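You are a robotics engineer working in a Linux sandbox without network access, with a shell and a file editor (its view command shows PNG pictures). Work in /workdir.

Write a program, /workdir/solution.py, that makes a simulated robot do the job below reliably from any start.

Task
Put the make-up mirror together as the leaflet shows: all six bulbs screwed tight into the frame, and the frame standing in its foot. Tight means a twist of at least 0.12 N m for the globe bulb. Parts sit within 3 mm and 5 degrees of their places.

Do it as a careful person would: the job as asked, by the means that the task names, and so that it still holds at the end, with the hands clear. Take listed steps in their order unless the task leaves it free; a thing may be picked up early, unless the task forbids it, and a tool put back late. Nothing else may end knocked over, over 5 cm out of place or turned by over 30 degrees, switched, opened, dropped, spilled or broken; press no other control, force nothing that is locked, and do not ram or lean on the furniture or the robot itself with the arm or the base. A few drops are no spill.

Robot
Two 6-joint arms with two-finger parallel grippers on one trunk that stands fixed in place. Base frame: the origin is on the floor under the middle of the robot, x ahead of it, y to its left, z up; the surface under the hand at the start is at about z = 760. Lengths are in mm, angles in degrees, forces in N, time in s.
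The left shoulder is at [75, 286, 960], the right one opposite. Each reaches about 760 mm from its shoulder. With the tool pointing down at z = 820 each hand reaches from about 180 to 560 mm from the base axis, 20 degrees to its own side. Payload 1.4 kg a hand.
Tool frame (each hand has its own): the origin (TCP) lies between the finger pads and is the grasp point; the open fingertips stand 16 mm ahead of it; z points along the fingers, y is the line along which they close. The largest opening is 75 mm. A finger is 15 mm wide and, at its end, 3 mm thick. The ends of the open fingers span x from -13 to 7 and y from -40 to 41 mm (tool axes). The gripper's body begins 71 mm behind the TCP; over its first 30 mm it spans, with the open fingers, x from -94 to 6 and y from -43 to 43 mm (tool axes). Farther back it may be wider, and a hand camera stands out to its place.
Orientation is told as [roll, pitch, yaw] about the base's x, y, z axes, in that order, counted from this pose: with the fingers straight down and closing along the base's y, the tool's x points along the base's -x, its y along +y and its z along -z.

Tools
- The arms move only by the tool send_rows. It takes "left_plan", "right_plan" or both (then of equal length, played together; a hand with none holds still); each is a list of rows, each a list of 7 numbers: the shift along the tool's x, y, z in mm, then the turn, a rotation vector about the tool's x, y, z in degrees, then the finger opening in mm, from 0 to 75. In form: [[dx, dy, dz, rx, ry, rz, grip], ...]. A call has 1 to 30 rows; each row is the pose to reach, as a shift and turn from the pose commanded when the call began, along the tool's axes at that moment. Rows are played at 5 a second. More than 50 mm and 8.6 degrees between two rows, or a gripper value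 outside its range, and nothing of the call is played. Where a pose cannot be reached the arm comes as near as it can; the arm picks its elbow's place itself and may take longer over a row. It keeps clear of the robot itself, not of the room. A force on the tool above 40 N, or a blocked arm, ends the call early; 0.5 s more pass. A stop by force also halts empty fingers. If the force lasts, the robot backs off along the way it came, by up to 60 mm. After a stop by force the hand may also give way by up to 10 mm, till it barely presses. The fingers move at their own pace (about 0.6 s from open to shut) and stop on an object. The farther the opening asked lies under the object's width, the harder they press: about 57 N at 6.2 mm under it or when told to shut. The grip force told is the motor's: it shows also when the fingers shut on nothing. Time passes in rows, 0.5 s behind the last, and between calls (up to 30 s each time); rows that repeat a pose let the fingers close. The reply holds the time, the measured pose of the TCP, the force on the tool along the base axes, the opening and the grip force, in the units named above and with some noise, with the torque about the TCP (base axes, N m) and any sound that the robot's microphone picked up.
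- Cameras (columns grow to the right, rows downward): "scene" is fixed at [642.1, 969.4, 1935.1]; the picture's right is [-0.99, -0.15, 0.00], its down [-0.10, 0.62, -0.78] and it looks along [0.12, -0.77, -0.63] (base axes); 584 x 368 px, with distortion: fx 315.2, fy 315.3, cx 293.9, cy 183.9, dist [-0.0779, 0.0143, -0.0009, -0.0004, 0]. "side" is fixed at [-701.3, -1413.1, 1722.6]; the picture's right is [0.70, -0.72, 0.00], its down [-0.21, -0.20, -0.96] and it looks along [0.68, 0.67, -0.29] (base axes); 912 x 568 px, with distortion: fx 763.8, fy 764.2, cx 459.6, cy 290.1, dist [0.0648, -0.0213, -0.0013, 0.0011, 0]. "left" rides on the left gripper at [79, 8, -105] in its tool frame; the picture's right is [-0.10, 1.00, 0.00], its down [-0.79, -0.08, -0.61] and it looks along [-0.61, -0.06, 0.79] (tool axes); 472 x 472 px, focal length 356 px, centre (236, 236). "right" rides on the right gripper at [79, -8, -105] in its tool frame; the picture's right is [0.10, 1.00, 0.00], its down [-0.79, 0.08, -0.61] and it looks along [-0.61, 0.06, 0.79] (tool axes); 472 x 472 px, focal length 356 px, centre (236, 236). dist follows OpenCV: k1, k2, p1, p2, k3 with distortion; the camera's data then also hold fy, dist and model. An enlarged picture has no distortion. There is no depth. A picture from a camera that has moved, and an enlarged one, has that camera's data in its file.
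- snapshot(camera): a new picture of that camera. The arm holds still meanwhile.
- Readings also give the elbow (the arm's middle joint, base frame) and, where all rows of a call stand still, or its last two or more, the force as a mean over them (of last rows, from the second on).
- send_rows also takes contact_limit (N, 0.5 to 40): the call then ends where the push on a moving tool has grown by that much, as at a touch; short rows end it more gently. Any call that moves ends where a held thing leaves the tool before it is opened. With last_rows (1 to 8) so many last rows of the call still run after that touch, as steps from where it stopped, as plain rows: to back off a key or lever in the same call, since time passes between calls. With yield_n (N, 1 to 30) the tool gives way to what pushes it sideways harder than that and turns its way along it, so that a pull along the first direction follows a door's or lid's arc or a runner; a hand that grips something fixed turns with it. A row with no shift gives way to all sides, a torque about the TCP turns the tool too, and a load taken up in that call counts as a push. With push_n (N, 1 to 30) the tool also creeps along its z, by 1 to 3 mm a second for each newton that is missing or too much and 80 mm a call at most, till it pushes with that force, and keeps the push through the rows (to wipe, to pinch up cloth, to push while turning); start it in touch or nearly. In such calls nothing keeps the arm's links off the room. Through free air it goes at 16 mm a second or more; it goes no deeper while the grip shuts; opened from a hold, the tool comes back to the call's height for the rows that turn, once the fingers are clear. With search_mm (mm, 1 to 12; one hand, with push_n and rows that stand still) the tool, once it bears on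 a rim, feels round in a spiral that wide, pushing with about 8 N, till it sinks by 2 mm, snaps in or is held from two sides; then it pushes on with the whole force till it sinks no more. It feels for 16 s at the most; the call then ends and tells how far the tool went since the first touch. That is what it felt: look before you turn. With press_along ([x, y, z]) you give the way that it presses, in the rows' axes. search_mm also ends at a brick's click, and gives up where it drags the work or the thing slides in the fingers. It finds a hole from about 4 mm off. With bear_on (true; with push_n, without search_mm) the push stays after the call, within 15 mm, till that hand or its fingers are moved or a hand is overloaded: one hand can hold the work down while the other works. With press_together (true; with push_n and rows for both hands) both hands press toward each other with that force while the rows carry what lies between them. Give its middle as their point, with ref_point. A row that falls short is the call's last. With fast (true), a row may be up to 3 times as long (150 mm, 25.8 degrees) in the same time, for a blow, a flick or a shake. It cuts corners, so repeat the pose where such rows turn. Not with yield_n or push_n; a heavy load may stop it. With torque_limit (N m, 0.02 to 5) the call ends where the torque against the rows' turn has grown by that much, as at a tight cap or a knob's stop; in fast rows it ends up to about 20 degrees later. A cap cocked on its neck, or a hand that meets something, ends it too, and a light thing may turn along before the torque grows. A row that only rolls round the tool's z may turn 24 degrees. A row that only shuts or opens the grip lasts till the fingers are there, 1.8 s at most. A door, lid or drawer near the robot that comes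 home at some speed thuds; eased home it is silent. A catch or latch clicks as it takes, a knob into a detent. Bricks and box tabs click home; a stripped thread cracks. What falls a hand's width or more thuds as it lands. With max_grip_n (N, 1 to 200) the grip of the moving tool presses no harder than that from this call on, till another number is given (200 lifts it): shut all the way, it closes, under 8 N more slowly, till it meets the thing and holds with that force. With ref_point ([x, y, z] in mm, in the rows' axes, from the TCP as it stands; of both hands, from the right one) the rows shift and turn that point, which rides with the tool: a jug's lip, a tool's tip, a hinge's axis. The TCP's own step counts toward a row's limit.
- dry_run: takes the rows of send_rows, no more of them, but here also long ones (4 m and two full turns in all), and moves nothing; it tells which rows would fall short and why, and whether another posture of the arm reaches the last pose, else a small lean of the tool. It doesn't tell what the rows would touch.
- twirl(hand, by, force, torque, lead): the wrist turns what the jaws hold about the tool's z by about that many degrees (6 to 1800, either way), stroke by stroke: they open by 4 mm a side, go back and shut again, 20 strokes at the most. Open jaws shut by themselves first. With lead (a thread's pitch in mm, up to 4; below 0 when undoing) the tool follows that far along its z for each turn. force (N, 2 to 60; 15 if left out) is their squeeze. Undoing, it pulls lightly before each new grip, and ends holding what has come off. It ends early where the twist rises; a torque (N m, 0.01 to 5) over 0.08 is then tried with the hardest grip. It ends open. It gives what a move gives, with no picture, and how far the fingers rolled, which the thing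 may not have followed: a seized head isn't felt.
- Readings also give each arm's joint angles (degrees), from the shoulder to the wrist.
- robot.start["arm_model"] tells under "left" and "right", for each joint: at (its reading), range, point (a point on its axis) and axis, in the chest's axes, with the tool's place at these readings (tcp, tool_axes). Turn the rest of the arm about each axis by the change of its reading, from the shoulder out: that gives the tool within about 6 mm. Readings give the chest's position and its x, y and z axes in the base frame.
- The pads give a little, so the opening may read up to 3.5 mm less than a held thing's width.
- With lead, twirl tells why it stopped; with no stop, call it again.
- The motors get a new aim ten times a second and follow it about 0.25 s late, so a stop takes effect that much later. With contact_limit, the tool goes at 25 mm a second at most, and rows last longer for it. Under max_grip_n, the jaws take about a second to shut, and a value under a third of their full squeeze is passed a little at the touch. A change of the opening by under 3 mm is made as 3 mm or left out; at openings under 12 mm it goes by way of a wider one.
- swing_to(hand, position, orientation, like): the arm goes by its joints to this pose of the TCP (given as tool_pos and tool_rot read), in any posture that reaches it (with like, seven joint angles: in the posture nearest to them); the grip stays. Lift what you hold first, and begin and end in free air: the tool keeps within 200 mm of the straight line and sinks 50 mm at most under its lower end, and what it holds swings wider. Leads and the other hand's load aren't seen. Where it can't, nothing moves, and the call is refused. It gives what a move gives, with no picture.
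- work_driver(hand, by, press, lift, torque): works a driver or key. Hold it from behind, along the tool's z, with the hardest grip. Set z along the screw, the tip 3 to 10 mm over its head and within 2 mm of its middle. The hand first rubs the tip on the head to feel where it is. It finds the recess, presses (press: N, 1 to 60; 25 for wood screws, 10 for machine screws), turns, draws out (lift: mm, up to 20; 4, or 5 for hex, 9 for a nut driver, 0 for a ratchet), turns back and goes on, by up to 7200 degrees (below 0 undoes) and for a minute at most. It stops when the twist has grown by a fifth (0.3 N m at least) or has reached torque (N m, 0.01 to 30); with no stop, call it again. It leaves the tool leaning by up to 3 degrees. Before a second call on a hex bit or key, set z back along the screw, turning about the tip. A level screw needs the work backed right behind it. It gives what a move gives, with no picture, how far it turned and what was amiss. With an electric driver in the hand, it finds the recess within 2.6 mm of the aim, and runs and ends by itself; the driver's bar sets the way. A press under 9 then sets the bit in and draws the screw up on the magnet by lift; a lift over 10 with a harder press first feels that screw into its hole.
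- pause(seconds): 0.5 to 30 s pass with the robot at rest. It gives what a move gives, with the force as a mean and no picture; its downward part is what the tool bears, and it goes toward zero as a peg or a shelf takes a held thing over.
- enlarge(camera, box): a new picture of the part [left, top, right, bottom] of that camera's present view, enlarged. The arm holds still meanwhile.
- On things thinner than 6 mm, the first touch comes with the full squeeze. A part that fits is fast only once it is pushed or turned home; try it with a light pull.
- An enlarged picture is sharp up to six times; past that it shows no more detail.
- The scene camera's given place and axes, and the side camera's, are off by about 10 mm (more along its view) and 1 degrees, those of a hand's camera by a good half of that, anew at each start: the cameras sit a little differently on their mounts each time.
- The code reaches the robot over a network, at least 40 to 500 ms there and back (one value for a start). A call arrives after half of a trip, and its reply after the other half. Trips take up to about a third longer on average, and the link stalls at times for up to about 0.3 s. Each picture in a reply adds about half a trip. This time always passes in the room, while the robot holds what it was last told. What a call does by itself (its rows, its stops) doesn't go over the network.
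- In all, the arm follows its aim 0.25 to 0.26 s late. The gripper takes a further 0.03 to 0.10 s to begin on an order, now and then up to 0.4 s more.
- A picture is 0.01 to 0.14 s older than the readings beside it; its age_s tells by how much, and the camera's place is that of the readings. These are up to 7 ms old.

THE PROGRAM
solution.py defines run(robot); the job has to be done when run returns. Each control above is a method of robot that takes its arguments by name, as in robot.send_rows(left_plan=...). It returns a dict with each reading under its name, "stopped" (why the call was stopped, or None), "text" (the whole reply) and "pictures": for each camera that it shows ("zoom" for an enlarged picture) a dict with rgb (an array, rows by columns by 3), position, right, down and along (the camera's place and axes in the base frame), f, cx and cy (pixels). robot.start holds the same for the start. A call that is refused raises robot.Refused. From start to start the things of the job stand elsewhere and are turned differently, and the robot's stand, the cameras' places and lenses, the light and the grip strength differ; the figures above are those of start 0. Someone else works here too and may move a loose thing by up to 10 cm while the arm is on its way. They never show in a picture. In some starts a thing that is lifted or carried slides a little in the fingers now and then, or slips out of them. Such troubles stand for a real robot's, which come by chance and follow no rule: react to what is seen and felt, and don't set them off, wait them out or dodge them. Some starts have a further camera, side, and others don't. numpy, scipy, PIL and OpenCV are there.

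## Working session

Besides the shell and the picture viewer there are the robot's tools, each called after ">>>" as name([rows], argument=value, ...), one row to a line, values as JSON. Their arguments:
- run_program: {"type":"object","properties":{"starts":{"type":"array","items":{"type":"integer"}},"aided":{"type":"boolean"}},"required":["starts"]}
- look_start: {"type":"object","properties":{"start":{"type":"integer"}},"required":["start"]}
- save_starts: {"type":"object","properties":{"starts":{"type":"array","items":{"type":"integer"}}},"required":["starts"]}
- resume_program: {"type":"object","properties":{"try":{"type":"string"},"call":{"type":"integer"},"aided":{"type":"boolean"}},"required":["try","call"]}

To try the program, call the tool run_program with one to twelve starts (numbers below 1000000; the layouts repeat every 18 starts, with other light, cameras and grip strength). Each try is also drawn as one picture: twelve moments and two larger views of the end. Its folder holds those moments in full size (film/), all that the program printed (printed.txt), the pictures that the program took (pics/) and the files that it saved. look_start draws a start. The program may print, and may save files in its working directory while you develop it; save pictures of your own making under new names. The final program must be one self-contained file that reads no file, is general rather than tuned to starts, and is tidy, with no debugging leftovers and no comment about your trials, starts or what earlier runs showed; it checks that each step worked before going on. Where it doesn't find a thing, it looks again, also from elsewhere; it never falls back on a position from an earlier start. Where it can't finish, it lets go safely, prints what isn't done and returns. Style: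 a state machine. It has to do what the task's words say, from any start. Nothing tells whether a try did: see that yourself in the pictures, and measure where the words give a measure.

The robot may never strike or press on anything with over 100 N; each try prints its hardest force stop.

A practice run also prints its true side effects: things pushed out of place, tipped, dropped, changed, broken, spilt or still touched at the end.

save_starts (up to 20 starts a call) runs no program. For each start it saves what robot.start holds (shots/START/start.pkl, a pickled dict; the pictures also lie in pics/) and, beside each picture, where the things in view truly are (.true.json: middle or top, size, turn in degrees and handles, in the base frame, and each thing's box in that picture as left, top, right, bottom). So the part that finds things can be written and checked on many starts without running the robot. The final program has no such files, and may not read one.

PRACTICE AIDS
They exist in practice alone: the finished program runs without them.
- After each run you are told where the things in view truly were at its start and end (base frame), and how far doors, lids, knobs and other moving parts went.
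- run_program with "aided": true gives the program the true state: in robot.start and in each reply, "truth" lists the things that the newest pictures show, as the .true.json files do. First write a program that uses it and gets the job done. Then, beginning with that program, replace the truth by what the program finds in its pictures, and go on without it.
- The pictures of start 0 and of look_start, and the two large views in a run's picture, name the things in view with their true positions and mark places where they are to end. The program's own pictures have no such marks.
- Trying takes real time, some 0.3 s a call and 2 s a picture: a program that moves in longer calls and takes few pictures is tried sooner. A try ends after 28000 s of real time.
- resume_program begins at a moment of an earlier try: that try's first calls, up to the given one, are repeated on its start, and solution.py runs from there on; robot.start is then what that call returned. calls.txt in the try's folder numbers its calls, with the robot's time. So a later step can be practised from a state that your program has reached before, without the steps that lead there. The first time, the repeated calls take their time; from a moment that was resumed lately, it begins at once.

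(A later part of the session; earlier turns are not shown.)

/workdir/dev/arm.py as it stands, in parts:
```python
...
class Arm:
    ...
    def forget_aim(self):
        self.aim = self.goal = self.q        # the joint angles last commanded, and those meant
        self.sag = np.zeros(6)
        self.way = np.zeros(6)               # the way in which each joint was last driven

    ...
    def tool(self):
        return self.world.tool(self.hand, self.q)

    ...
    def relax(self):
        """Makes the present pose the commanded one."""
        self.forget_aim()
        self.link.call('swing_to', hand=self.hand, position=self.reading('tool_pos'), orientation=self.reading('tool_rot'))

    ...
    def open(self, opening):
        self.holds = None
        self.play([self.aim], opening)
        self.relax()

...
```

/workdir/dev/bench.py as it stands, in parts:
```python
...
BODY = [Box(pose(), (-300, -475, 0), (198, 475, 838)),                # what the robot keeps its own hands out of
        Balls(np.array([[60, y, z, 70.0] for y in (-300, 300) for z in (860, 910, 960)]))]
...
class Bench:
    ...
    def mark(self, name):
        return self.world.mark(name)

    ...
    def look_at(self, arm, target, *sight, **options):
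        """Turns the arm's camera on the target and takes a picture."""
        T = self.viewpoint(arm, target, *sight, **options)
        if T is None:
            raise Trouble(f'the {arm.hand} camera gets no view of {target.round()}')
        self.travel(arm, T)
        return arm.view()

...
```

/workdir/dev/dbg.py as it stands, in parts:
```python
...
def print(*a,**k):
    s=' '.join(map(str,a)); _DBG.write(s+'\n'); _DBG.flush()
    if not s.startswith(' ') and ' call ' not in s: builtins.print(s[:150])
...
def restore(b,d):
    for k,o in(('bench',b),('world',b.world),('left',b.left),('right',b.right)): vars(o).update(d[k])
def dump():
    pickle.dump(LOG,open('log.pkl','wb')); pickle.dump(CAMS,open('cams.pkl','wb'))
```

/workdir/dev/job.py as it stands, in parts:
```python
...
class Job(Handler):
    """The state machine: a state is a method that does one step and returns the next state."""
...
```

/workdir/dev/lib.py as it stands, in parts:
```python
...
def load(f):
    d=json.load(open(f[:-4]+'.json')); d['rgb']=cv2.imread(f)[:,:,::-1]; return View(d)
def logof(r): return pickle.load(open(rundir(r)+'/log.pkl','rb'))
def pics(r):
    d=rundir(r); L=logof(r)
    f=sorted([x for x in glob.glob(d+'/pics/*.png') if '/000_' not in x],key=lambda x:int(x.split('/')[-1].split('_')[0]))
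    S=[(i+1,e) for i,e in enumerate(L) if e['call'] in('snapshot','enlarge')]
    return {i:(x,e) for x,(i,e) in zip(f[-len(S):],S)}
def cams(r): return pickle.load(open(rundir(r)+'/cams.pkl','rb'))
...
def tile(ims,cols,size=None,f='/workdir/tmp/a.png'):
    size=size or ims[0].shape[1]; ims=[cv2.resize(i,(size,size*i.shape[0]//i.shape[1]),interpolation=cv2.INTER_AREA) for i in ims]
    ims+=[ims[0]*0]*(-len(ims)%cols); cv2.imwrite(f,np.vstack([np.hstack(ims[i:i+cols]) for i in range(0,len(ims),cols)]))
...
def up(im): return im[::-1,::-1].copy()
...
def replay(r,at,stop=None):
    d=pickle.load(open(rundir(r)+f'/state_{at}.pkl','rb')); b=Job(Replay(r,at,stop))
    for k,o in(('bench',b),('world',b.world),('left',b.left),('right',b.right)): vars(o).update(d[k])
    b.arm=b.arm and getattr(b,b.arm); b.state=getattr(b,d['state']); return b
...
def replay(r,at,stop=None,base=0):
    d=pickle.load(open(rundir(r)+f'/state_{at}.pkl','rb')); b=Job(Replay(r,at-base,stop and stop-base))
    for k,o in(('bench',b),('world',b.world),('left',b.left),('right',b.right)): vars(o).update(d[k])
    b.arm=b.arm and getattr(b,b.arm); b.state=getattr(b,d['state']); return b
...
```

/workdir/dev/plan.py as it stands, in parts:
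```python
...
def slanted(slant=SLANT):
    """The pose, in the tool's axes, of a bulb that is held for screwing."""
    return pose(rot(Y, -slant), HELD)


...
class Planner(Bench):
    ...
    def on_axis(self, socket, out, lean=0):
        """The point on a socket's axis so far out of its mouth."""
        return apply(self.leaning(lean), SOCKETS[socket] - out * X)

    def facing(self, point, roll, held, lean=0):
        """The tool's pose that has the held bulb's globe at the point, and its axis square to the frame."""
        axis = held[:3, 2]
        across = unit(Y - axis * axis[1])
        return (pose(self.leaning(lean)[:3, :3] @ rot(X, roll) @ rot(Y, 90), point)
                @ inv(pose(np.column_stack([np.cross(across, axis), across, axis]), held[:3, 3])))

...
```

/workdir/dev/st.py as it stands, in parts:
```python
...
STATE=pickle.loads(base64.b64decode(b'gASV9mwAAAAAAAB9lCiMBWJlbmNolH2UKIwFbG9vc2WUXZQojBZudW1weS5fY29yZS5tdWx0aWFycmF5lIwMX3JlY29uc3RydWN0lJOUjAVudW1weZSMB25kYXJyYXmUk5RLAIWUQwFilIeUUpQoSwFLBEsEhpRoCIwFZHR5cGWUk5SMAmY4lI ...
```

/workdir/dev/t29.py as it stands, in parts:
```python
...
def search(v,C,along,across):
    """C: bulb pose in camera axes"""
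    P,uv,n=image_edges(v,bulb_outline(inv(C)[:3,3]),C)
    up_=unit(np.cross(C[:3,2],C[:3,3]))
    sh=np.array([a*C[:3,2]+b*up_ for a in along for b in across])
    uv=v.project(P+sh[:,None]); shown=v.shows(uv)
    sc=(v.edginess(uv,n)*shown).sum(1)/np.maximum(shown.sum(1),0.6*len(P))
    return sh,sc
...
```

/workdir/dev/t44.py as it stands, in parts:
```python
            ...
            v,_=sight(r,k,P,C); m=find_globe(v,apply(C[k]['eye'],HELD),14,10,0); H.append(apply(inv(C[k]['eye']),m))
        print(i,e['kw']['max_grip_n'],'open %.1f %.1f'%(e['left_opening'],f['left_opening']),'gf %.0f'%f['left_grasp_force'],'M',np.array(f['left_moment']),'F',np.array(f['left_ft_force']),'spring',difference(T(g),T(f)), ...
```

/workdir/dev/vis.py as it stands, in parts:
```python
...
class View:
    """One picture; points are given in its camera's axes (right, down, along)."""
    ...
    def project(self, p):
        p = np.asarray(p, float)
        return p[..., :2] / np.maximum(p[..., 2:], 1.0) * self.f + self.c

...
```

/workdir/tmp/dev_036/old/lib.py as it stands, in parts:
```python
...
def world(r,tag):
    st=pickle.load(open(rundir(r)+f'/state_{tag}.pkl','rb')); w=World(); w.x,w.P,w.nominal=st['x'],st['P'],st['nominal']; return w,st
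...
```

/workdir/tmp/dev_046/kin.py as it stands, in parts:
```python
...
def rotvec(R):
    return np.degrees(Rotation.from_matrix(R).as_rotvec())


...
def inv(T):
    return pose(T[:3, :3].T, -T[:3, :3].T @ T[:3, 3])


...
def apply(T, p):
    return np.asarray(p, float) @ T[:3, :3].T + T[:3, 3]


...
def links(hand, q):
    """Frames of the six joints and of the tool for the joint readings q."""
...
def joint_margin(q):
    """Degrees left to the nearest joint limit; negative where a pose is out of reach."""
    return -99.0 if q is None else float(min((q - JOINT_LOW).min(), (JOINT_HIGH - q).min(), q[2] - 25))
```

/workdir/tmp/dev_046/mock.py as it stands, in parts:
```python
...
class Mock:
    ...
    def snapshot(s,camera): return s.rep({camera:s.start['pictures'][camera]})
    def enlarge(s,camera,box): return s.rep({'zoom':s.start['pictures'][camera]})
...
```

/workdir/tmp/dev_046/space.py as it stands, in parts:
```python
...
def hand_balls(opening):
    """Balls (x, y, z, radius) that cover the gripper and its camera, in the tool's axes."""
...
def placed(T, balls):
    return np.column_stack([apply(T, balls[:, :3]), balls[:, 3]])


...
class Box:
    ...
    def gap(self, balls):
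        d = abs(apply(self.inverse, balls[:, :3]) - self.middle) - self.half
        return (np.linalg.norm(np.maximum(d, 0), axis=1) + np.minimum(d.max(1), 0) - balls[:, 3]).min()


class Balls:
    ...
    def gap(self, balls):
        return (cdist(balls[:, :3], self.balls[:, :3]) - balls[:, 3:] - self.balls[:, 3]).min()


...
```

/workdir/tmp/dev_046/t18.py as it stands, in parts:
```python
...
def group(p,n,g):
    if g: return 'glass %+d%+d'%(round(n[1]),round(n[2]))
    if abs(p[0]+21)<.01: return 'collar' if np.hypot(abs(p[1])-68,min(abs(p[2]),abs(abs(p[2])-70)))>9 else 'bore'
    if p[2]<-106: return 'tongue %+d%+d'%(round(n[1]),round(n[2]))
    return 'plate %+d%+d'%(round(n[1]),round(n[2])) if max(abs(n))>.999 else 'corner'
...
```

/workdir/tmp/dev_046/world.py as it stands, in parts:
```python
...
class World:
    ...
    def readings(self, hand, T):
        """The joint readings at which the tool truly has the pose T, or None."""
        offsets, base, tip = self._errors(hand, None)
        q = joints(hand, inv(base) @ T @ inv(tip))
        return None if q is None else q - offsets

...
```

```bash
cd /workdir; ls runs/051_start35 runs/051_start35/film; ls runs/*/dry.pkl; cat start0/pics/000_side.json | head -c 600
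```

```text
runs/051_start35:
calls.txt
cams.pkl
dbg.txt
film
film.png
log.pkl
pics
printed.txt
solution.py
state_0.pkl
state_100.pkl
state_126.pkl
state_151.pkl
state_179.pkl
state_200.pkl
state_237.pkl
state_263.pkl
state_275.pkl
state_291.pkl
state_336.pkl
state_353.pkl
state_370.pkl
state_417.pkl
state_430.pkl
state_444.pkl
state_48.pkl
state_489.pkl
state_513.pkl
state_527.pkl
state_542.pkl
state_587.pkl
state_601.pkl
state_617.pkl
state_662.pkl
state_689.pkl
state_701.pkl
state_717.pkl
state_73.pkl
state_760.pkl
state_773.pkl
state_788.pkl
state_831.pkl
state_845.pkl
state_860.pkl
state_901.pkl
state_913.pkl
state_933.pkl

runs/051_start35/film:
00_0s.png
01_58s.png
02_106s.png
03_193s.png
04_320s.png
05_508s.png
06_703s.png
07_967s.png
08_1194s.png
09_1480s.png
10_1730s.png
11_2047s.png
runs/043_start0/dry.pkl
{"position": [-701.3, -1413.1, 1722.6], "right": [0.6988, -0.7153, 0.0], "down": [-0.2088, -0.2039, -0.9565], "along": [0.6842, 0.6684, -0.2918], "f": 763.8, "cx": 459.6, "cy": 290.1, "fy": 764.2, "dist": [0.0648, -0.0213, -0.0013, 0.0011, 0], "model": "radial", "age_s": 0.058}
```

```bash
cd /workdir/dev; python3 - <<'E'
from lib import *
L=logof('51_35'); j=replay('51_35',336); a=j.left
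for i in (349,351,352,360,363):
    j.link.now.update(L[i-1]); Ls=links('left',a.q); F=np.array(L[i-1]['left_ft_force']); M=np.array(L[i-1]['left_moment']); p=Ls[-1][:3,3]
    print(i,[round(float((T[:3,:3]@ax)@(M+np.cross((p-T[:3,3])/1000,F))),2) for T,ax in zip(Ls,(Z,Y,Y,Y,-Z,X))], a.tool[:3,3], apply(inv(a.tool),apply(j.mark('frame'),[(-10,90,105),(-10,90,0),(-18,68,70),(-18,68,0)])).round().tolist())
print(j.mark('frame'))
E
cat > e40.py <<'E'

def run(robot):
    j=Job(robot); restore(j,STATE); j.arm=j.left
    j.left.forget_aim(); j.right.forget_aim()
    t=j.left.tool[:3,3]+(30,-30,120)
    for cam in ('side','scene'):
        try:
            v=View(robot.snapshot(camera=cam)['pictures'][cam]); uv=v.project(apply(inv(v.told),t)); h=60 if cam=='side' else 45
            robot.enlarge(camera=cam,box=[int(uv[0]-h),int(uv[1]-h),int(uv[0]+h),int(uv[1]+h)])
        except Exception as e: builtins.print(cam,e)
    for az,el,d in ((80,-10,420),(100,-30,420),(60,-25,420)):
        try: j.look_at(j.right,t,d,az,el)
        except Trouble as e: builtins.print(e)
    dump()
E
./res.sh 51_35 336; ./mk.sh dbg.py st.py e40.py
```

```text
349 [-0.51, -1.12, -0.46, 0.29, 0.14, -0.15] [342.6  241.82 856.18] [[-91.0, 64.0, -166.0], [-84.0, 58.0, -62.0], [-108.0, 49.0, -131.0], [-104.0, 44.0, -62.0]]
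351 [-0.25, -5.18, -2.47, -0.36, -0.6, 0.13] [364.18 235.5  841.2 ] [[-91.0, 60.0, -174.0], [-78.0, 45.0, -71.0], [-106.0, 42.0, -139.0], [-97.0, 32.0, -70.0]]
352 [0.04, -6.81, -2.69, 0.0, -0.86, 0.13] [361.37 235.89 838.19] [[-92.0, 61.0, -177.0], [-80.0, 47.0, -74.0], [-107.0, 43.0, -142.0], [-99.0, 34.0, -73.0]]
360 [1.55, -0.96, -0.53, 0.09, -1.05, 0.16] [333.5  242.48 817.1 ] [[-92.0, 65.0, -210.0], [-88.0, 63.0, -105.0], [-110.0, 51.0, -175.0], [-107.0, 49.0, -105.0]]
363 [1.23, -1.13, -0.43, 0.26, -0.81, 0.01] [329.77 244.83 805.9 ] [[-96.0, 68.0, -221.0], [-91.0, 67.0, -116.0], [-114.0, 54.0, -186.0], [-111.0, 53.0, -116.0]]
[[  1.    -0.02   0.   427.75]
 [  0.02   1.     0.    89.1 ]
 [ -0.    -0.     1.   926.8 ]
 [  0.     0.     0.     1.  ]]
```

>>> resume_program(try="051_start35", call=352)

```text
start 35: the program ran to its end; ended at 805 s after 10 calls; force stops 0; side effects: glam bulb0 is still touched; glam frame is still touched; glam bulb0 does not stay where it was left; picture: runs/052_start35/film.png
truly, at the start (base frame, mm): pink mirror frame middle [365.0, -158.0, 818.0], turned -180.0 degrees; globe bulb middle [336.0, 422.0, 783.0], turned -9.0 degrees; globe bulb middle [462.0, 253.0, 783.0], turned -16.0 degrees; globe bulb middle [275.0, 104.0, 785.0], turned -1.0 degrees; globe bulb middle [258.0, 38.0, 786.0], turned -25.0 degrees; globe bulb middle [327.0, 48.0, 785.0], turned 4.0 degrees; globe bulb middle [333.0, 104.0, 785.0], turned 0.0 degrees; mirror kit board middle [365.0, 80.0, 782.0], turned -90.0 degrees; pink mirror foot middle [425.0, 80.0, 785.0], turned -90.0 degrees; mirror kit leaflet middle [593.0, 80.0, 893.0], turned -90.0 degrees
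truly, at the end (base frame, mm): pink mirror frame middle [434.0, 85.0, 907.0], turned -91.0 degrees; globe bulb middle [376.0, 221.0, 839.0], turned -38.0 degrees; globe bulb middle [407.0, 363.0, 799.0], turned 3.0 degrees; globe bulb middle [408.0, 303.0, 800.0], turned 35.0 degrees; globe bulb middle [409.0, 238.0, 800.0], turned -87.0 degrees; globe bulb middle [336.0, 362.0, 800.0], turned -99.0 degrees; globe bulb middle [332.0, 295.0, 800.0], turned -117.0 degrees; mirror kit board middle [365.0, 80.0, 782.0], turned -90.0 degrees; pink mirror foot middle [429.0, 79.0, 787.0], turned -92.0 degrees; mirror kit leaflet middle [593.0, 80.0, 893.0], turned -90.0 degrees; lipstick cap middle [738.0, 106.0, 806.0], turned 174.0 degrees; lipstick cap middle [737.0, 81.0, 816.0], turned 172.0 degrees; slim lipstick cap middle [736.0, 57.0, 828.0], turned 170.0 degrees; lipstick cap middle [762.0, 103.0, 808.0], turned 169.0 degrees; lipstick cap middle [763.0, 77.0, 814.0], turned 176.0 degrees; blue lip balm cap middle [793.0, 100.0, 804.0], turned 172.0 degrees
```

```bash
cd /workdir; ls runs/052_start35/pics; cat runs/052_start35/printed.txt | head; cd dev; python3 - <<'E'
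from lib import *
fs=[f for f in sorted(glob.glob('/workdir/runs/052_start35/pics/*.png')) if ('zoom' in f or 'right' in f) and '/000_' not in f]
print(fs[-6:])
tile([cv2.resize(cv2.imread(f),(600,600)) for f in fs[-5:]],3)
E
```

```text
400_side.json
400_side.png
401_zoom.json
401_zoom.png
402_scene.json
402_scene.png
403_zoom.json
403_zoom.png
405_right.json
405_right.png
407_right.json
407_right.png
409_right.json
409_right.png
['/workdir/runs/052_start35/pics/401_zoom.png', '/workdir/runs/052_start35/pics/403_zoom.png', '/workdir/runs/052_start35/pics/405_right.png', '/workdir/runs/052_start35/pics/407_right.png', '/workdir/runs/052_start35/pics/409_right.png']
```

View /workdir/tmp/a.png

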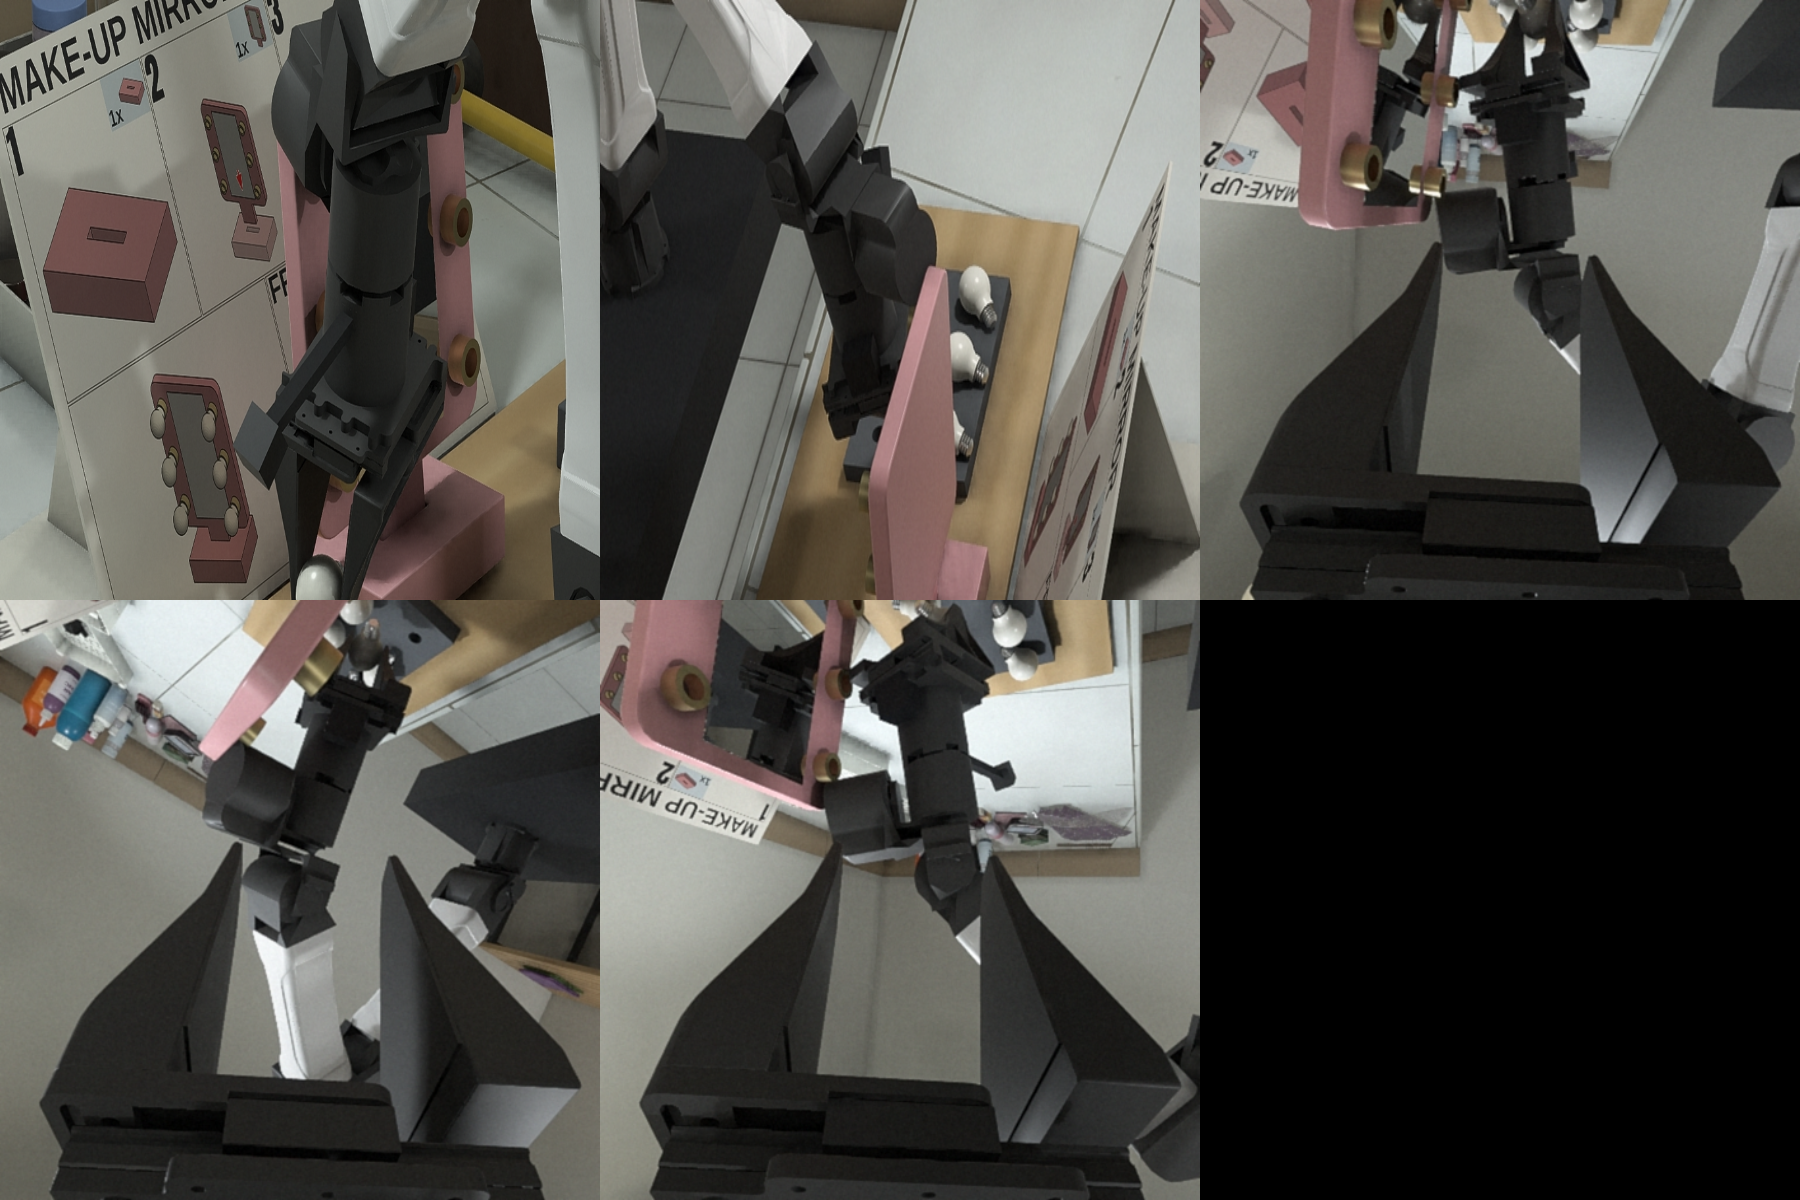

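```bash
cd /workdir/dev; cat > t49.py <<'E'
from lib import *
r='52_35'; j=replay('51_35',336); L=logof(r); j.link.now.update(L[-1]); P=pics(r); C=cams(r); a=j.left
q=a.q; fr=links('left',q); E=a.tool@inv(fr[-1])
extra=placed(E@fr[3],np.array([[74,0,58,42.0],[40,0,55,32]]))
ims=[]
for i in sorted(C):
    v=load(P[i][0]); k=2; im=cv2.resize(v.rgb.astype(np.uint8)[:,:,::-1],None,fx=k,fy=k,interpolation=cv2.INTER_CUBIC); im=cv2.convertScaleAbs(im,alpha=1.6,beta=10)
    for balls,col in ((a.balls(q),(0,255,0)),(extra,(0,0,255))):
        for b in placed(inv(C[i]['camera']),balls):
            if b[2]>50: cv2.circle(im,tuple((v.project(b[:3])*k).astype(int).tolist()),int(b[3]*v.f/np.sqrt(b[2]**2-b[3]**2)*k),col,1,cv2.LINE_AA)
    ims.append(up(im[0:600,200:800]))
tile(ims,3,600)
E
python3 t49.py
```

```text
(no output)
```

View /workdir/tmp/a.png

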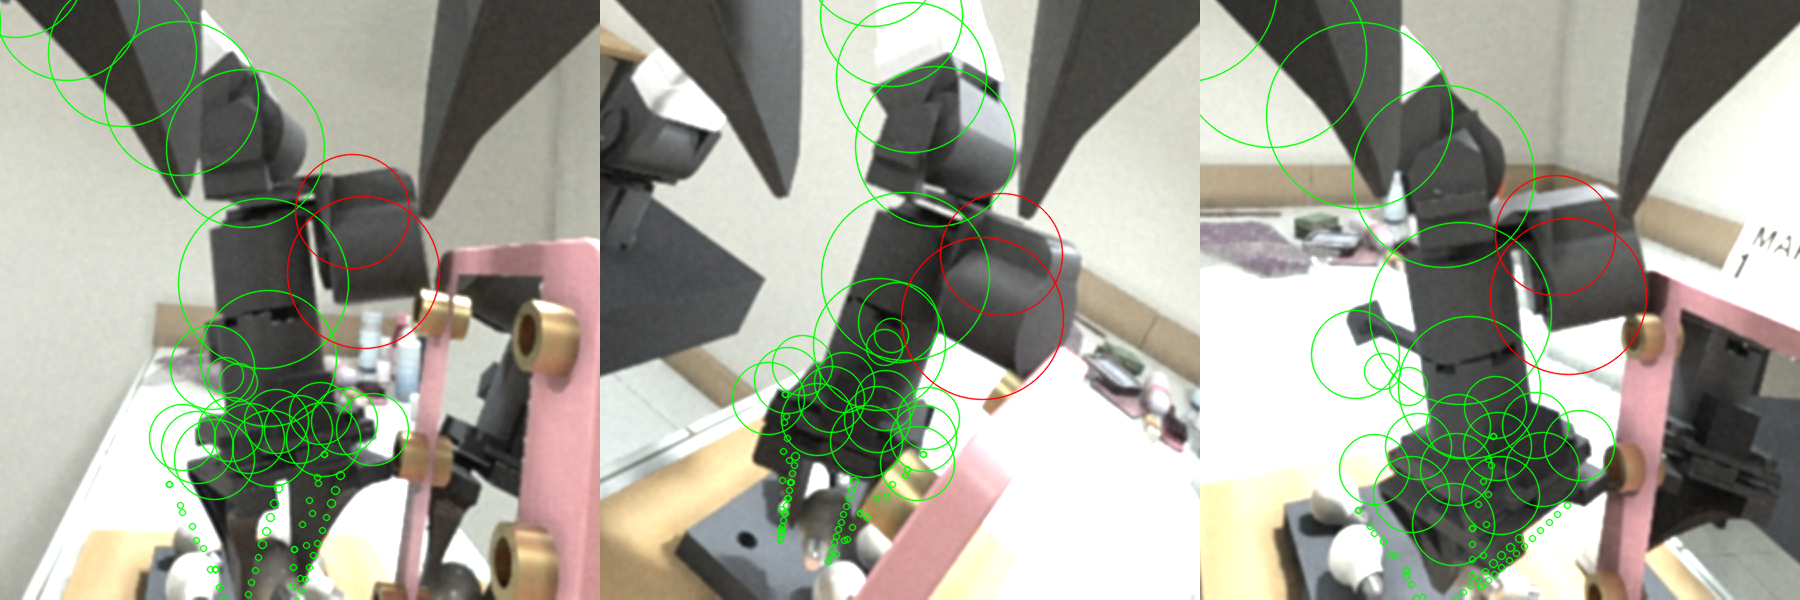

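```bash
cd /workdir/dev; python3 - <<'E'
from lib import *
import re,collections
D=pickle.load(open('/workdir/runs/043_start0/dry.pkl','rb'))
c=collections.Counter()
for h,q0,q,t in D:
    for l in t.split('\n'):
        c[re.sub(r'[-\d.]+','N',l)[:260]]+=1
for k,v in c.most_common(14): print(v,k)
E
grep -l dry.pkl t*.py; ls -t t*.py | head -12
```

```text
411 every row is in reach
33 left hand would fall short: row N (row N: the arm would meet the robot's body; short by N mm and N degrees; no clear posture reaches the last pose from here; it does with the tool turned by [N, N, N] degrees about the base axes)
10 left hand would fall short: row N, N (row N: the arm would meet the robot's body; short by N mm and N degrees; no clear posture reaches the last pose from here; it does with the tool turned by [N, N, N] degrees about the base axes)
7 left hand would fall short: row N, N, N, N (row N: the arm would meet the other arm; short by N mm and N degrees; no clear posture reaches the last pose from here; it does with the tool turned by [N, N, N] degrees about the base axes)
6 left hand would fall short: row N, N, N, N, N (row N: the arm would meet the other arm; short by N mm and N degrees; no clear posture reaches the last pose from here; it does with the tool turned by [N, N, N] degrees about the base axes)
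6 right hand would fall short: row N, N, N, N, N (row N: the arm would meet the other arm; short by N mm and N degrees; no clear posture reaches the last pose from here; it does with the tool turned by [N, N, N] degrees about the base axes)
5 right hand would fall short: row N, N, N, N (row N: the arm would meet the other arm; short by N mm and N degrees; no clear posture reaches the last pose from here; it does with the tool turned by [N, N, N] degrees about the base axes)
4 left hand would fall short: row N, N (row N: the arm would meet the other arm; short by N mm and N degrees; no clear posture reaches the last pose from here; it does with the tool turned by [N, N, N] degrees about the base axes)
4 left hand would fall short: row N, N, N, N (row N: the arm would meet the other arm; short by N mm and N degrees; another posture of the arm reaches the last pose)
4 right hand would fall short: row N, N, N, N, N, N (row N: the arm would meet the other arm; short by N mm and N degrees; no clear posture reaches the last pose from here; it does with the tool turned by [N, N, N] degrees about the base axes)
4 right hand would fall short: row N, N (row N: the arm would meet the other arm; short by N mm and N degrees; no clear posture reaches the last pose from here; it does with the tool turned by [N, N, N] degrees about the base axes)
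3 left hand would fall short: row N, N, N (row N: the arm would meet the other arm; short by N mm and N degrees; no clear posture reaches the last pose from here; it does with the tool turned by [N, N, N] degrees about the base axes)
3 left hand would fall short: row N, N, N (row N: the arm would meet the robot's body; short by N mm and N degrees; no clear posture reaches the last pose from here)
3 left hand would fall short: row N (row N: the arm would meet the robot's body; short by N mm and N degrees; no clear posture reaches the last pose from here)
t21.py
t22.py
t49.py
t48.py
t47.py
t46.py
t45.py
t44.py
t43.py
t42.py
t41.py
t40.py
t39.py
t38.py
```

```bash
cd /workdir/dev; cat > e41.py <<'E'

def run(robot):
    import re
    j=Job(robot); restore(j,STATE); a=j.left; a.relax(); out=[]
    T0=a.told; q0=a.q
    for socket in (1,0):
        for roll in range(-60,51,10):
            outs=list(range(18,100,5)); qs=[j.world.readings('left',j.facing(j.on_axis(socket,o),roll,slanted())) for o in outs]
            n=next((i for i,q in enumerate(qs) if joint_margin(q)<0),len(qs))
            if n==0: builtins.print(socket,roll,'joint'); continue
            path=[links('left',p)[-1] for p in [*np.linspace(q0,qs[0],7)[1:-1],*qs[:n]]]
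            rows=[[*map(float,(inv(T0)@P)[:3,3]),*map(float,rotvec((inv(T0)@P)[:3,:3])),54.0] for P in path]
            try: txt=robot.dry_run(left_plan=rows)['text']
            except robot.Refused as e: txt='REF '+str(e)
            m=re.search(r'row (\d+)',txt); k=int(m.group(1))-6 if m else None
            g=lambda q:BODY[0].gap(a.balls(q,54))
            builtins.print(socket,roll,'max out',outs[n-1],'gap %.0f..%.0f'%(g(qs[0]),g(qs[n-1])),'' if k is None else ('fails at out %d gap %.0f '%(outs[k],g(qs[k])) if k>=0 else 'early')+txt[txt.find('('):][:50])
E
./mk.sh dbg.py st.py e41.py
```

```text
(no output)
```

>>> resume_program(try="051_start35", call=352)

```text
start 35: the program ran to its end; ended at 797 s after 20 calls; force stops 0; side effects: glam bulb0 is still touched; glam frame is still touched; picture: runs/053_start35/film.png
truly, at the start (base frame, mm): pink mirror frame middle [365.0, -158.0, 818.0], turned -180.0 degrees; globe bulb middle [336.0, 422.0, 783.0], turned -9.0 degrees; globe bulb middle [462.0, 253.0, 783.0], turned -16.0 degrees; globe bulb middle [275.0, 104.0, 785.0], turned -1.0 degrees; globe bulb middle [258.0, 38.0, 786.0], turned -25.0 degrees; globe bulb middle [327.0, 48.0, 785.0], turned 4.0 degrees; globe bulb middle [333.0, 104.0, 785.0], turned 0.0 degrees; mirror kit board middle [365.0, 80.0, 782.0], turned -90.0 degrees; pink mirror foot middle [425.0, 80.0, 785.0], turned -90.0 degrees; mirror kit leaflet middle [593.0, 80.0, 893.0], turned -90.0 degrees
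truly, at the end (base frame, mm): pink mirror frame middle [433.0, 85.0, 908.0], turned -91.0 degrees; globe bulb middle [374.0, 222.0, 841.0], turned -38.0 degrees; globe bulb middle [407.0, 364.0, 800.0], turned 3.0 degrees; globe bulb middle [408.0, 303.0, 800.0], turned 36.0 degrees; globe bulb middle [409.0, 238.0, 800.0], turned -87.0 degrees; globe bulb middle [335.0, 362.0, 800.0], turned -99.0 degrees; globe bulb middle [332.0, 295.0, 800.0], turned -118.0 degrees; mirror kit board middle [365.0, 80.0, 782.0], turned -90.0 degrees; pink mirror foot middle [427.0, 80.0, 788.0], turned -91.0 degrees; mirror kit leaflet middle [593.0, 80.0, 893.0], turned -90.0 degrees; lipstick cap middle [738.0, 106.0, 806.0], turned 174.0 degrees; lipstick cap middle [737.0, 81.0, 816.0], turned 172.0 degrees; slim lipstick cap middle [736.0, 57.0, 828.0], turned 170.0 degrees; lipstick cap middle [762.0, 103.0, 808.0], turned 169.0 degrees; lipstick cap middle [763.0, 77.0, 814.0], turned 176.0 degrees; blue lip balm cap middle [793.0, 100.0, 804.0], turned 172.0 degrees
1 -60 max out 53 gap 16..-16 
1 -50 max out 68 gap 15..-24 fails at out 68 gap -24 (row 16: the arm would meet the robot's body; shor
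1 -40 max out 98 gap 15..-26 fails at out 68 gap -26 (row 16: the arm would meet the robot's body; shor
1 -30 max out 98 gap 15..-28 fails at out 68 gap -29 (row 16: the arm would meet the robot's body; shor
1 -20 max out 98 gap 15..-30 fails at out 68 gap -30 (row 16: the arm would meet the robot's body; shor
1 -10 max out 98 gap 15..-31 fails at out 68 gap -31 (row 16: the arm would meet the robot's body; shor
1 0 max out 98 gap 15..-31 fails at out 63 gap -30 (row 15: the arm would meet the robot's body; shor
1 10 max out 98 gap 14..-31 fails at out 63 gap -31 (row 15: the arm would meet the robot's body; shor
1 20 max out 98 gap 14..-30 fails at out 63 gap -30 (row 15: the arm would meet the robot's body; shor
1 30 max out 98 gap 14..-29 fails at out 63 gap -29 (row 15: the arm would meet the robot's body; shor
1 40 max out 98 gap 14..-26 fails at out 63 gap -27 (row 15: the arm would meet the robot's body; shor
1 50 max out 98 gap 15..-24 fails at out 63 gap -24 (row 15: the arm would meet the robot's body; shor
0 -60 joint
0 -50 joint
0 -40 joint
0 -30 joint
0 -20 joint
0 -10 max out 23 gap 12..7 
0 0 max out 48 gap 12..-18 
0 10 max out 98 gap 12..-32 fails at out 68 gap -32 (row 16: the arm would meet the robot's body; shor
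0 20 max out 98 gap 12..-31 fails at out 68 gap -31 (row 16: the arm would meet the robot's body; shor
0 30 max out 98 gap 12..-29 fails at out 68 gap -29 (row 16: the arm would meet the robot's body; shor
0 40 max out 98 gap 12..-27 fails at out 63 gap -27 (row 15: the arm would meet the robot's body; shor
0 50 max out 98 gap 12..-24 fails at out 63 gap -24 (row 15: the arm would meet the robot's body; shor
```

```bash
cd /workdir; cat runs/053_start35/printed.txt
```

```text
1 -60 max out 53 gap 16..-16 
1 -50 max out 68 gap 15..-24 fails at out 68 gap -24 (row 16: the arm would meet the robot's body; shor
1 -40 max out 98 gap 15..-26 fails at out 68 gap -26 (row 16: the arm would meet the robot's body; shor
1 -30 max out 98 gap 15..-28 fails at out 68 gap -29 (row 16: the arm would meet the robot's body; shor
1 -20 max out 98 gap 15..-30 fails at out 68 gap -30 (row 16: the arm would meet the robot's body; shor
1 -10 max out 98 gap 15..-31 fails at out 68 gap -31 (row 16: the arm would meet the robot's body; shor
1 0 max out 98 gap 15..-31 fails at out 63 gap -30 (row 15: the arm would meet the robot's body; shor
1 10 max out 98 gap 14..-31 fails at out 63 gap -31 (row 15: the arm would meet the robot's body; shor
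1 20 max out 98 gap 14..-30 fails at out 63 gap -30 (row 15: the arm would meet the robot's body; shor
1 30 max out 98 gap 14..-29 fails at out 63 gap -29 (row 15: the arm would meet the robot's body; shor
1 40 max out 98 gap 14..-26 fails at out 63 gap -27 (row 15: the arm would meet the robot's body; shor
1 50 max out 98 gap 15..-24 fails at out 63 gap -24 (row 15: the arm would meet the robot's body; shor
0 -60 joint
0 -50 joint
0 -40 joint
0 -30 joint
0 -20 joint
0 -10 max out 23 gap 12..7 
0 0 max out 48 gap 12..-18 
0 10 max out 98 gap 12..-32 fails at out 68 gap -32 (row 16: the arm would meet the robot's body; shor
0 20 max out 98 gap 12..-31 fails at out 68 gap -31 (row 16: the arm would meet the robot's body; shor
0 30 max out 98 gap 12..-29 fails at out 68 gap -29 (row 16: the arm would meet the robot's body; shor
0 40 max out 98 gap 12..-27 fails at out 63 gap -27 (row 15: the arm would meet the robot's body; shor
0 50 max out 98 gap 12..-24 fails at out 63 gap -24 (row 15: the arm would meet the robot's body; shor
```

```bash
cd /workdir/dev; cat > t50.py <<'E'
from lib import *
import re
D=pickle.load(open('/workdir/runs/043_start0/dry.pkl','rb'))
S=[]
for h,q0,q,t in D:
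    path=np.linspace(q0,q,9)[1:]
    if 'every row' in t: S+=[(h,p,0) for p in path[-3:]]
    elif "robot's body" in t and 'other arm' not in t:
        k=int(re.search(r'row (\d+)',t).group(1))-1; S.append((h,path[k],1)); S.append((h,path[k-1],0))
j=replay('51_35',336)
for socket,rows in ((1,{-50:68,-40:68,-30:68,-20:68,-10:68,0:63,10:63,20:63,30:63,40:63,50:63}),(0,{10:68,20:68,30:68,40:63,50:63})):
    for roll,o in rows.items():
        for d,f in ((0,1),(-5,0)): S.append(('left',j.world.readings('left',j.facing(j.on_axis(socket,o+d),roll,slanted())),f))
y=np.array([s[2] for s in S]); T=np.array([links(h,q)[-1] for h,q,_ in S])
hb=hand_balls(46)
def gaps(ball,x,z):
    c=T[:,:3,:3]@ball[:3]+T[:,:3,3]; d=np.stack([c[:,0]-x,c[:,2]-z,abs(c[:,1])-475],1)
    return np.linalg.norm(np.maximum(d,0),axis=1)+np.minimum(d.max(1),0)-ball[3]
g=np.array([gaps(b,198,838) for b in hb]); 
print('fail gaps',np.sort(g.min(0)[y==1]).round()); print('ok gaps',np.sort(g.min(0)[y==0])[:70].round())
for i in np.argsort(-g.min(0)):
    if y[i] and g[:,i].min()>-16: print(S[i][0],hb[g[:,i].argmin()],g[:,i].min().round(),apply(T[i],hb[g[:,i].argmin(),:3]).round(),T[i][:3,3].round(),T[i][:3,2].round(2))
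E
python3 t50.py
```

```text
fail gaps [-48. -46. -35. -31. -30. -30. -30. -28. -28. -28. -27. -27. -27. -26. -26. -26. -25. -25. -25. -25. -24. -24. -24. -24. -24. -24. -23. -22. -22. -22. -22. -21. -21. -21. -21. -20. -20. -20. -19.
 -19. -17. -16. -16. -16. -16. -15. -14. -14. -13. -13. -13. -13. -13. -13. -12. -11. -11. -11.  -9.  -9.  -7.  -7.  -6.  -3.   3.  10.  36.  37.  53.  57.  62.  67.  86.  86.  89.  91.  98.  99.
 107. 111. 112. 117. 127. 145.]
ok gaps [-43. -38. -34. -28. -27. -27. -26. -26. -26. -25. -25. -25. -25. -24. -24. -24. -24. -23. -22. -22. -22. -22. -22. -22. -21. -21. -20. -20. -18. -18. -18. -17. -16. -15. -15. -14. -14. -13. -13.
 -13. -12. -11. -11. -11. -10. -10.  -9.  -8.  -7.  -7.  -7.  -6.  -6.  -6.  -6.  -6.  -6.  -5.  -5.  -5.  -4.  -4.  -4.  -4.  -3.  -3.  -3.  -3.  -3.  -3.]
right [  85.    0. -113.   30.] 145.0 [  99. -321. 1013.] [ 238. -295. 1010.] [ 0.74  0.31 -0.59]
left [ 5. 26. 17.  2.] 127.0 [215. 158. 965.] [194. 148. 986.] [ 0.43 -0.61 -0.67]
left [  85.    0. -113.   30.] 117.0 [ 99. 299. 985.] [218. 375. 990.] [ 0.68  0.45 -0.58]
left [  85.    0. -113.   30.] 112.0 [101. 354. 980.] [239. 383. 967.] [ 0.77 -0.05 -0.64]
left [  85.    0. -113.   30.] 111.0 [126. 256. 979.] [223. 153. 973.] [ 0.41 -0.67 -0.62]
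right [  85.    0. -113.   30.] 107.0 [ 105. -258.  975.] [ 223. -335.  961.] [ 0.62 -0.4  -0.68]
left [  85.    0. -113.   30.] 99.0 [136. 298. 967.] [276. 315. 957.] [ 0.76  0.   -0.65]
left [ 5. 26. 17.  2.] 98.0 [261. 248. 915.] [253. 226. 936.] [ 0.63 -0.21 -0.75]
left [ 5. 26. 17.  2.] 91.0 [208. 241. 931.] [191. 224. 951.] [ 0.39 -0.37 -0.84]
left [ 5. 26. 17.  2.] 89.0 [204. 311. 929.] [202. 285. 947.] [ 0.59  0.05 -0.8 ]
right [  5. -26.  17.   2.] 86.0 [ 231. -323.  920.] [ 228. -300.  940.] [ 0.4   0.11 -0.91]
left [  5. -26.  17.   2.] 86.0 [193. 239. 926.] [203. 261. 945.] [ 0.46 -0.23 -0.86]
left [  5. -26.  17.   2.] 67.0 [209. 186. 906.] [219. 207. 927.] [ 0.42 -0.12 -0.9 ]
left [  85.    0. -113.   30.] 62.0 [142. 309. 930.] [228. 197. 918.] [ 0.37 -0.66 -0.66]
left [-8. 23. 16.  2.] 57.0 [180. 218. 897.] [200. 216. 919.] [ 0.21 -0.22 -0.95]
left [  5. -26.  17.   2.] 53.0 [206. 201. 893.] [201. 226. 911.] [ 0.52  0.05 -0.85]
left [  85.    0. -113.   30.] 37.0 [149. 276. 905.] [283. 302. 940.] [ 0.89  0.25 -0.38]
left [ 5. 26. 17.  2.] 36.0 [214. 373. 872.] [228. 346. 879.] [ 0.25  0.53 -0.81]
left [  5. -26.  17.   2.] 10.0 [203. 293. 848.] [207. 322. 858.] [ 0.5  -0.39 -0.77]
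left [-70.55  23.   -47.27   2.  ] 3.0 [199. 386. 843.] [254. 335. 797.] [ 0.08  0.06 -1.  ]
left [  85.    0. -113.   30.] -3.0 [136. 249. 865.] [196. 375. 884.] [ 0.36  0.79 -0.49]
right [  85.    0. -113.   30.] -6.0 [ 170. -414.  862.] [ 295. -349.  848.] [ 0.62  0.4  -0.68]
left [  85.    0. -113.   30.] -7.0 [157. 140. 861.] [245. 237. 807.] [ 0.32  0.4  -0.86]
right [  85.    0. -113.   30.] -7.0 [ 135. -106.  861.] [ 263. -166.  851.] [ 0.68 -0.33 -0.66]
right [  85.    0. -113.   30.] -9.0 [ 173. -351.  859.] [ 299. -289.  843.] [ 0.64  0.34 -0.68]
left [-54.91  23.   -31.45   2.  ] -9.0 [191. 238. 830.] [226. 183. 813.] [-0.08 -0.34 -0.94]
left [  5.67 -29.33  -1.67   2.  ] -11.0 [189. 225. 822.] [219. 222. 826.] [ 0.13 -0.33 -0.93]
left [  85.    0. -113.   30.] -11.0 [142. 104. 857.] [281. 124. 842.] [ 0.72  0.1  -0.68]
left [  85.    0. -113.   30.] -11.0 [115. 145. 857.] [252. 178. 864.] [ 0.82  0.13 -0.55]
left [  0.4 -42.2 -29.6   2. ] -12.0 [188. -23. 827.] [212.  21. 817.] [ 0.59  0.16 -0.79]
left [-15.82 -23.     8.09   2.  ] -13.0 [186. 244. 827.] [212. 250. 837.] [-0.03  0.34 -0.94]
left [  5.33 -27.67   7.67   2.  ] -13.0 [187.   5. 827.] [201.  23. 845.] [ 0.64 -0.16 -0.75]
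left [ -2.4 -35.8 -14.4   2. ] -13.0 [185. 239. 827.] [224. 241. 825.] [ 0.32  0.06 -0.95]
left [ -2.4 -35.8 -14.4   2. ] -13.0 [187.  26. 826.] [220.  42. 815.] [ 0.23 -0.26 -0.94]
right [  85.    0. -113.   30.] -13.0 [ 173. -186.  855.] [ 298. -168.  790.] [ 0.45 -0.03 -0.89]
left [  6.   -37.   -23.25   2.  ] -13.0 [185. 321. 827.] [223. 338. 812.] [ 0.3  -0.12 -0.95]
left [  85.    0. -113.   30.] -14.0 [186. -16. 854.] [325.   6. 868.] [ 0.9  -0.34 -0.28]
left [  85.    0. -113.   30.] -14.0 [180. 207. 854.] [193.  67. 867.] [ 0.1  -0.85 -0.52]
left [  85.    0. -113.   30.] -15.0 [ 72.  94. 853.] [212.  89. 873.] [ 0.87 -0.13 -0.48]
left [  5. -26.  17.   2.] -16.0 [182. 228. 824.] [199. 233. 851.] [ 0.4  -0.35 -0.85]
left [  6. -31. -11.   2.] -16.0 [182. 456. 824.] [193. 487. 817.] [ 0.54 -0.03 -0.84]
```

```bash
cd /workdir/dev; ls ../shots | tr '\n' ' '; python3 - <<'E'
import json,glob
for s in sorted(int(d.split('/')[-1]) for d in glob.glob('/workdir/shots/*')):
    o={}
    for f in glob.glob(f'/workdir/shots/{s}/**/*.true.json',recursive=True):
        d=json.load(open(f)); d=d if isinstance(d,list) else d.get('things',d)
        for t in d:
            if 'foot' in t['name'] or 'board' in t['name']: o[t['name'][-5:]]=(t.get('centre') or t.get('middle'),t.get('yaw'))
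    print(s,s%18,o)
E
```

```text
0 1 10 11 12 13 14 15 16 17 2 3 4 5 6 7 8 9 0 0 {'board': ([415.0, -70.0, 782.0], -90.0), ' foot': ([475.0, -70.0, 785.0], -90.0)}
1 1 {'board': ([465.0, 30.0, 782.0], -90.0), ' foot': ([525.0, 30.0, 785.0], -90.0)}
2 2 {'board': ([515.0, 30.0, 782.0], -90.0), ' foot': ([575.0, 30.0, 785.0], -90.0)}
3 3 {'board': ([515.0, -20.0, 782.0], -90.0), ' foot': ([575.0, -20.0, 785.0], -90.0)}
4 4 {'board': ([515.0, 30.0, 782.0], -90.0), ' foot': ([575.0, 30.0, 785.0], -90.0)}
5 5 {'board': ([465.0, -120.0, 782.0], -90.0), ' foot': ([525.0, -120.0, 785.0], -90.0)}
6 6 {'board': ([465.0, -20.0, 782.0], -90.0), ' foot': ([525.0, -20.0, 785.0], -90.0)}
7 7 {'board': ([415.0, 30.0, 782.0], -90.0), ' foot': ([475.0, 30.0, 785.0], -90.0)}
8 8 {'board': ([415.0, -70.0, 782.0], -90.0), ' foot': ([475.0, -70.0, 785.0], -90.0)}
9 9 {'board': ([415.0, -20.0, 782.0], -90.0), ' foot': ([475.0, -20.0, 785.0], -90.0)}
10 10 {}
11 11 {'board': ([415.0, 30.0, 782.0], -90.0), ' foot': ([475.0, 30.0, 785.0], -90.0)}
12 12 {'board': ([415.0, -20.0, 782.0], -90.0), ' foot': ([475.0, -20.0, 785.0], -90.0)}
13 13 {'board': ([515.0, 30.0, 782.0], -90.0), ' foot': ([575.0, 30.0, 785.0], -90.0)}
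14 14 {'board': ([515.0, 30.0, 782.0], -90.0), ' foot': ([575.0, 30.0, 785.0], -90.0)}
15 15 {'board': ([515.0, -20.0, 782.0], -90.0), ' foot': ([575.0, -20.0, 785.0], -90.0)}
16 16 {'board': ([465.0, -70.0, 782.0], -90.0), ' foot': ([525.0, -70.0, 785.0], -90.0)}
17 17 {'board': ([365.0, 80.0, 782.0], -90.0), ' foot': ([425.0, 80.0, 785.0], -90.0)}
```

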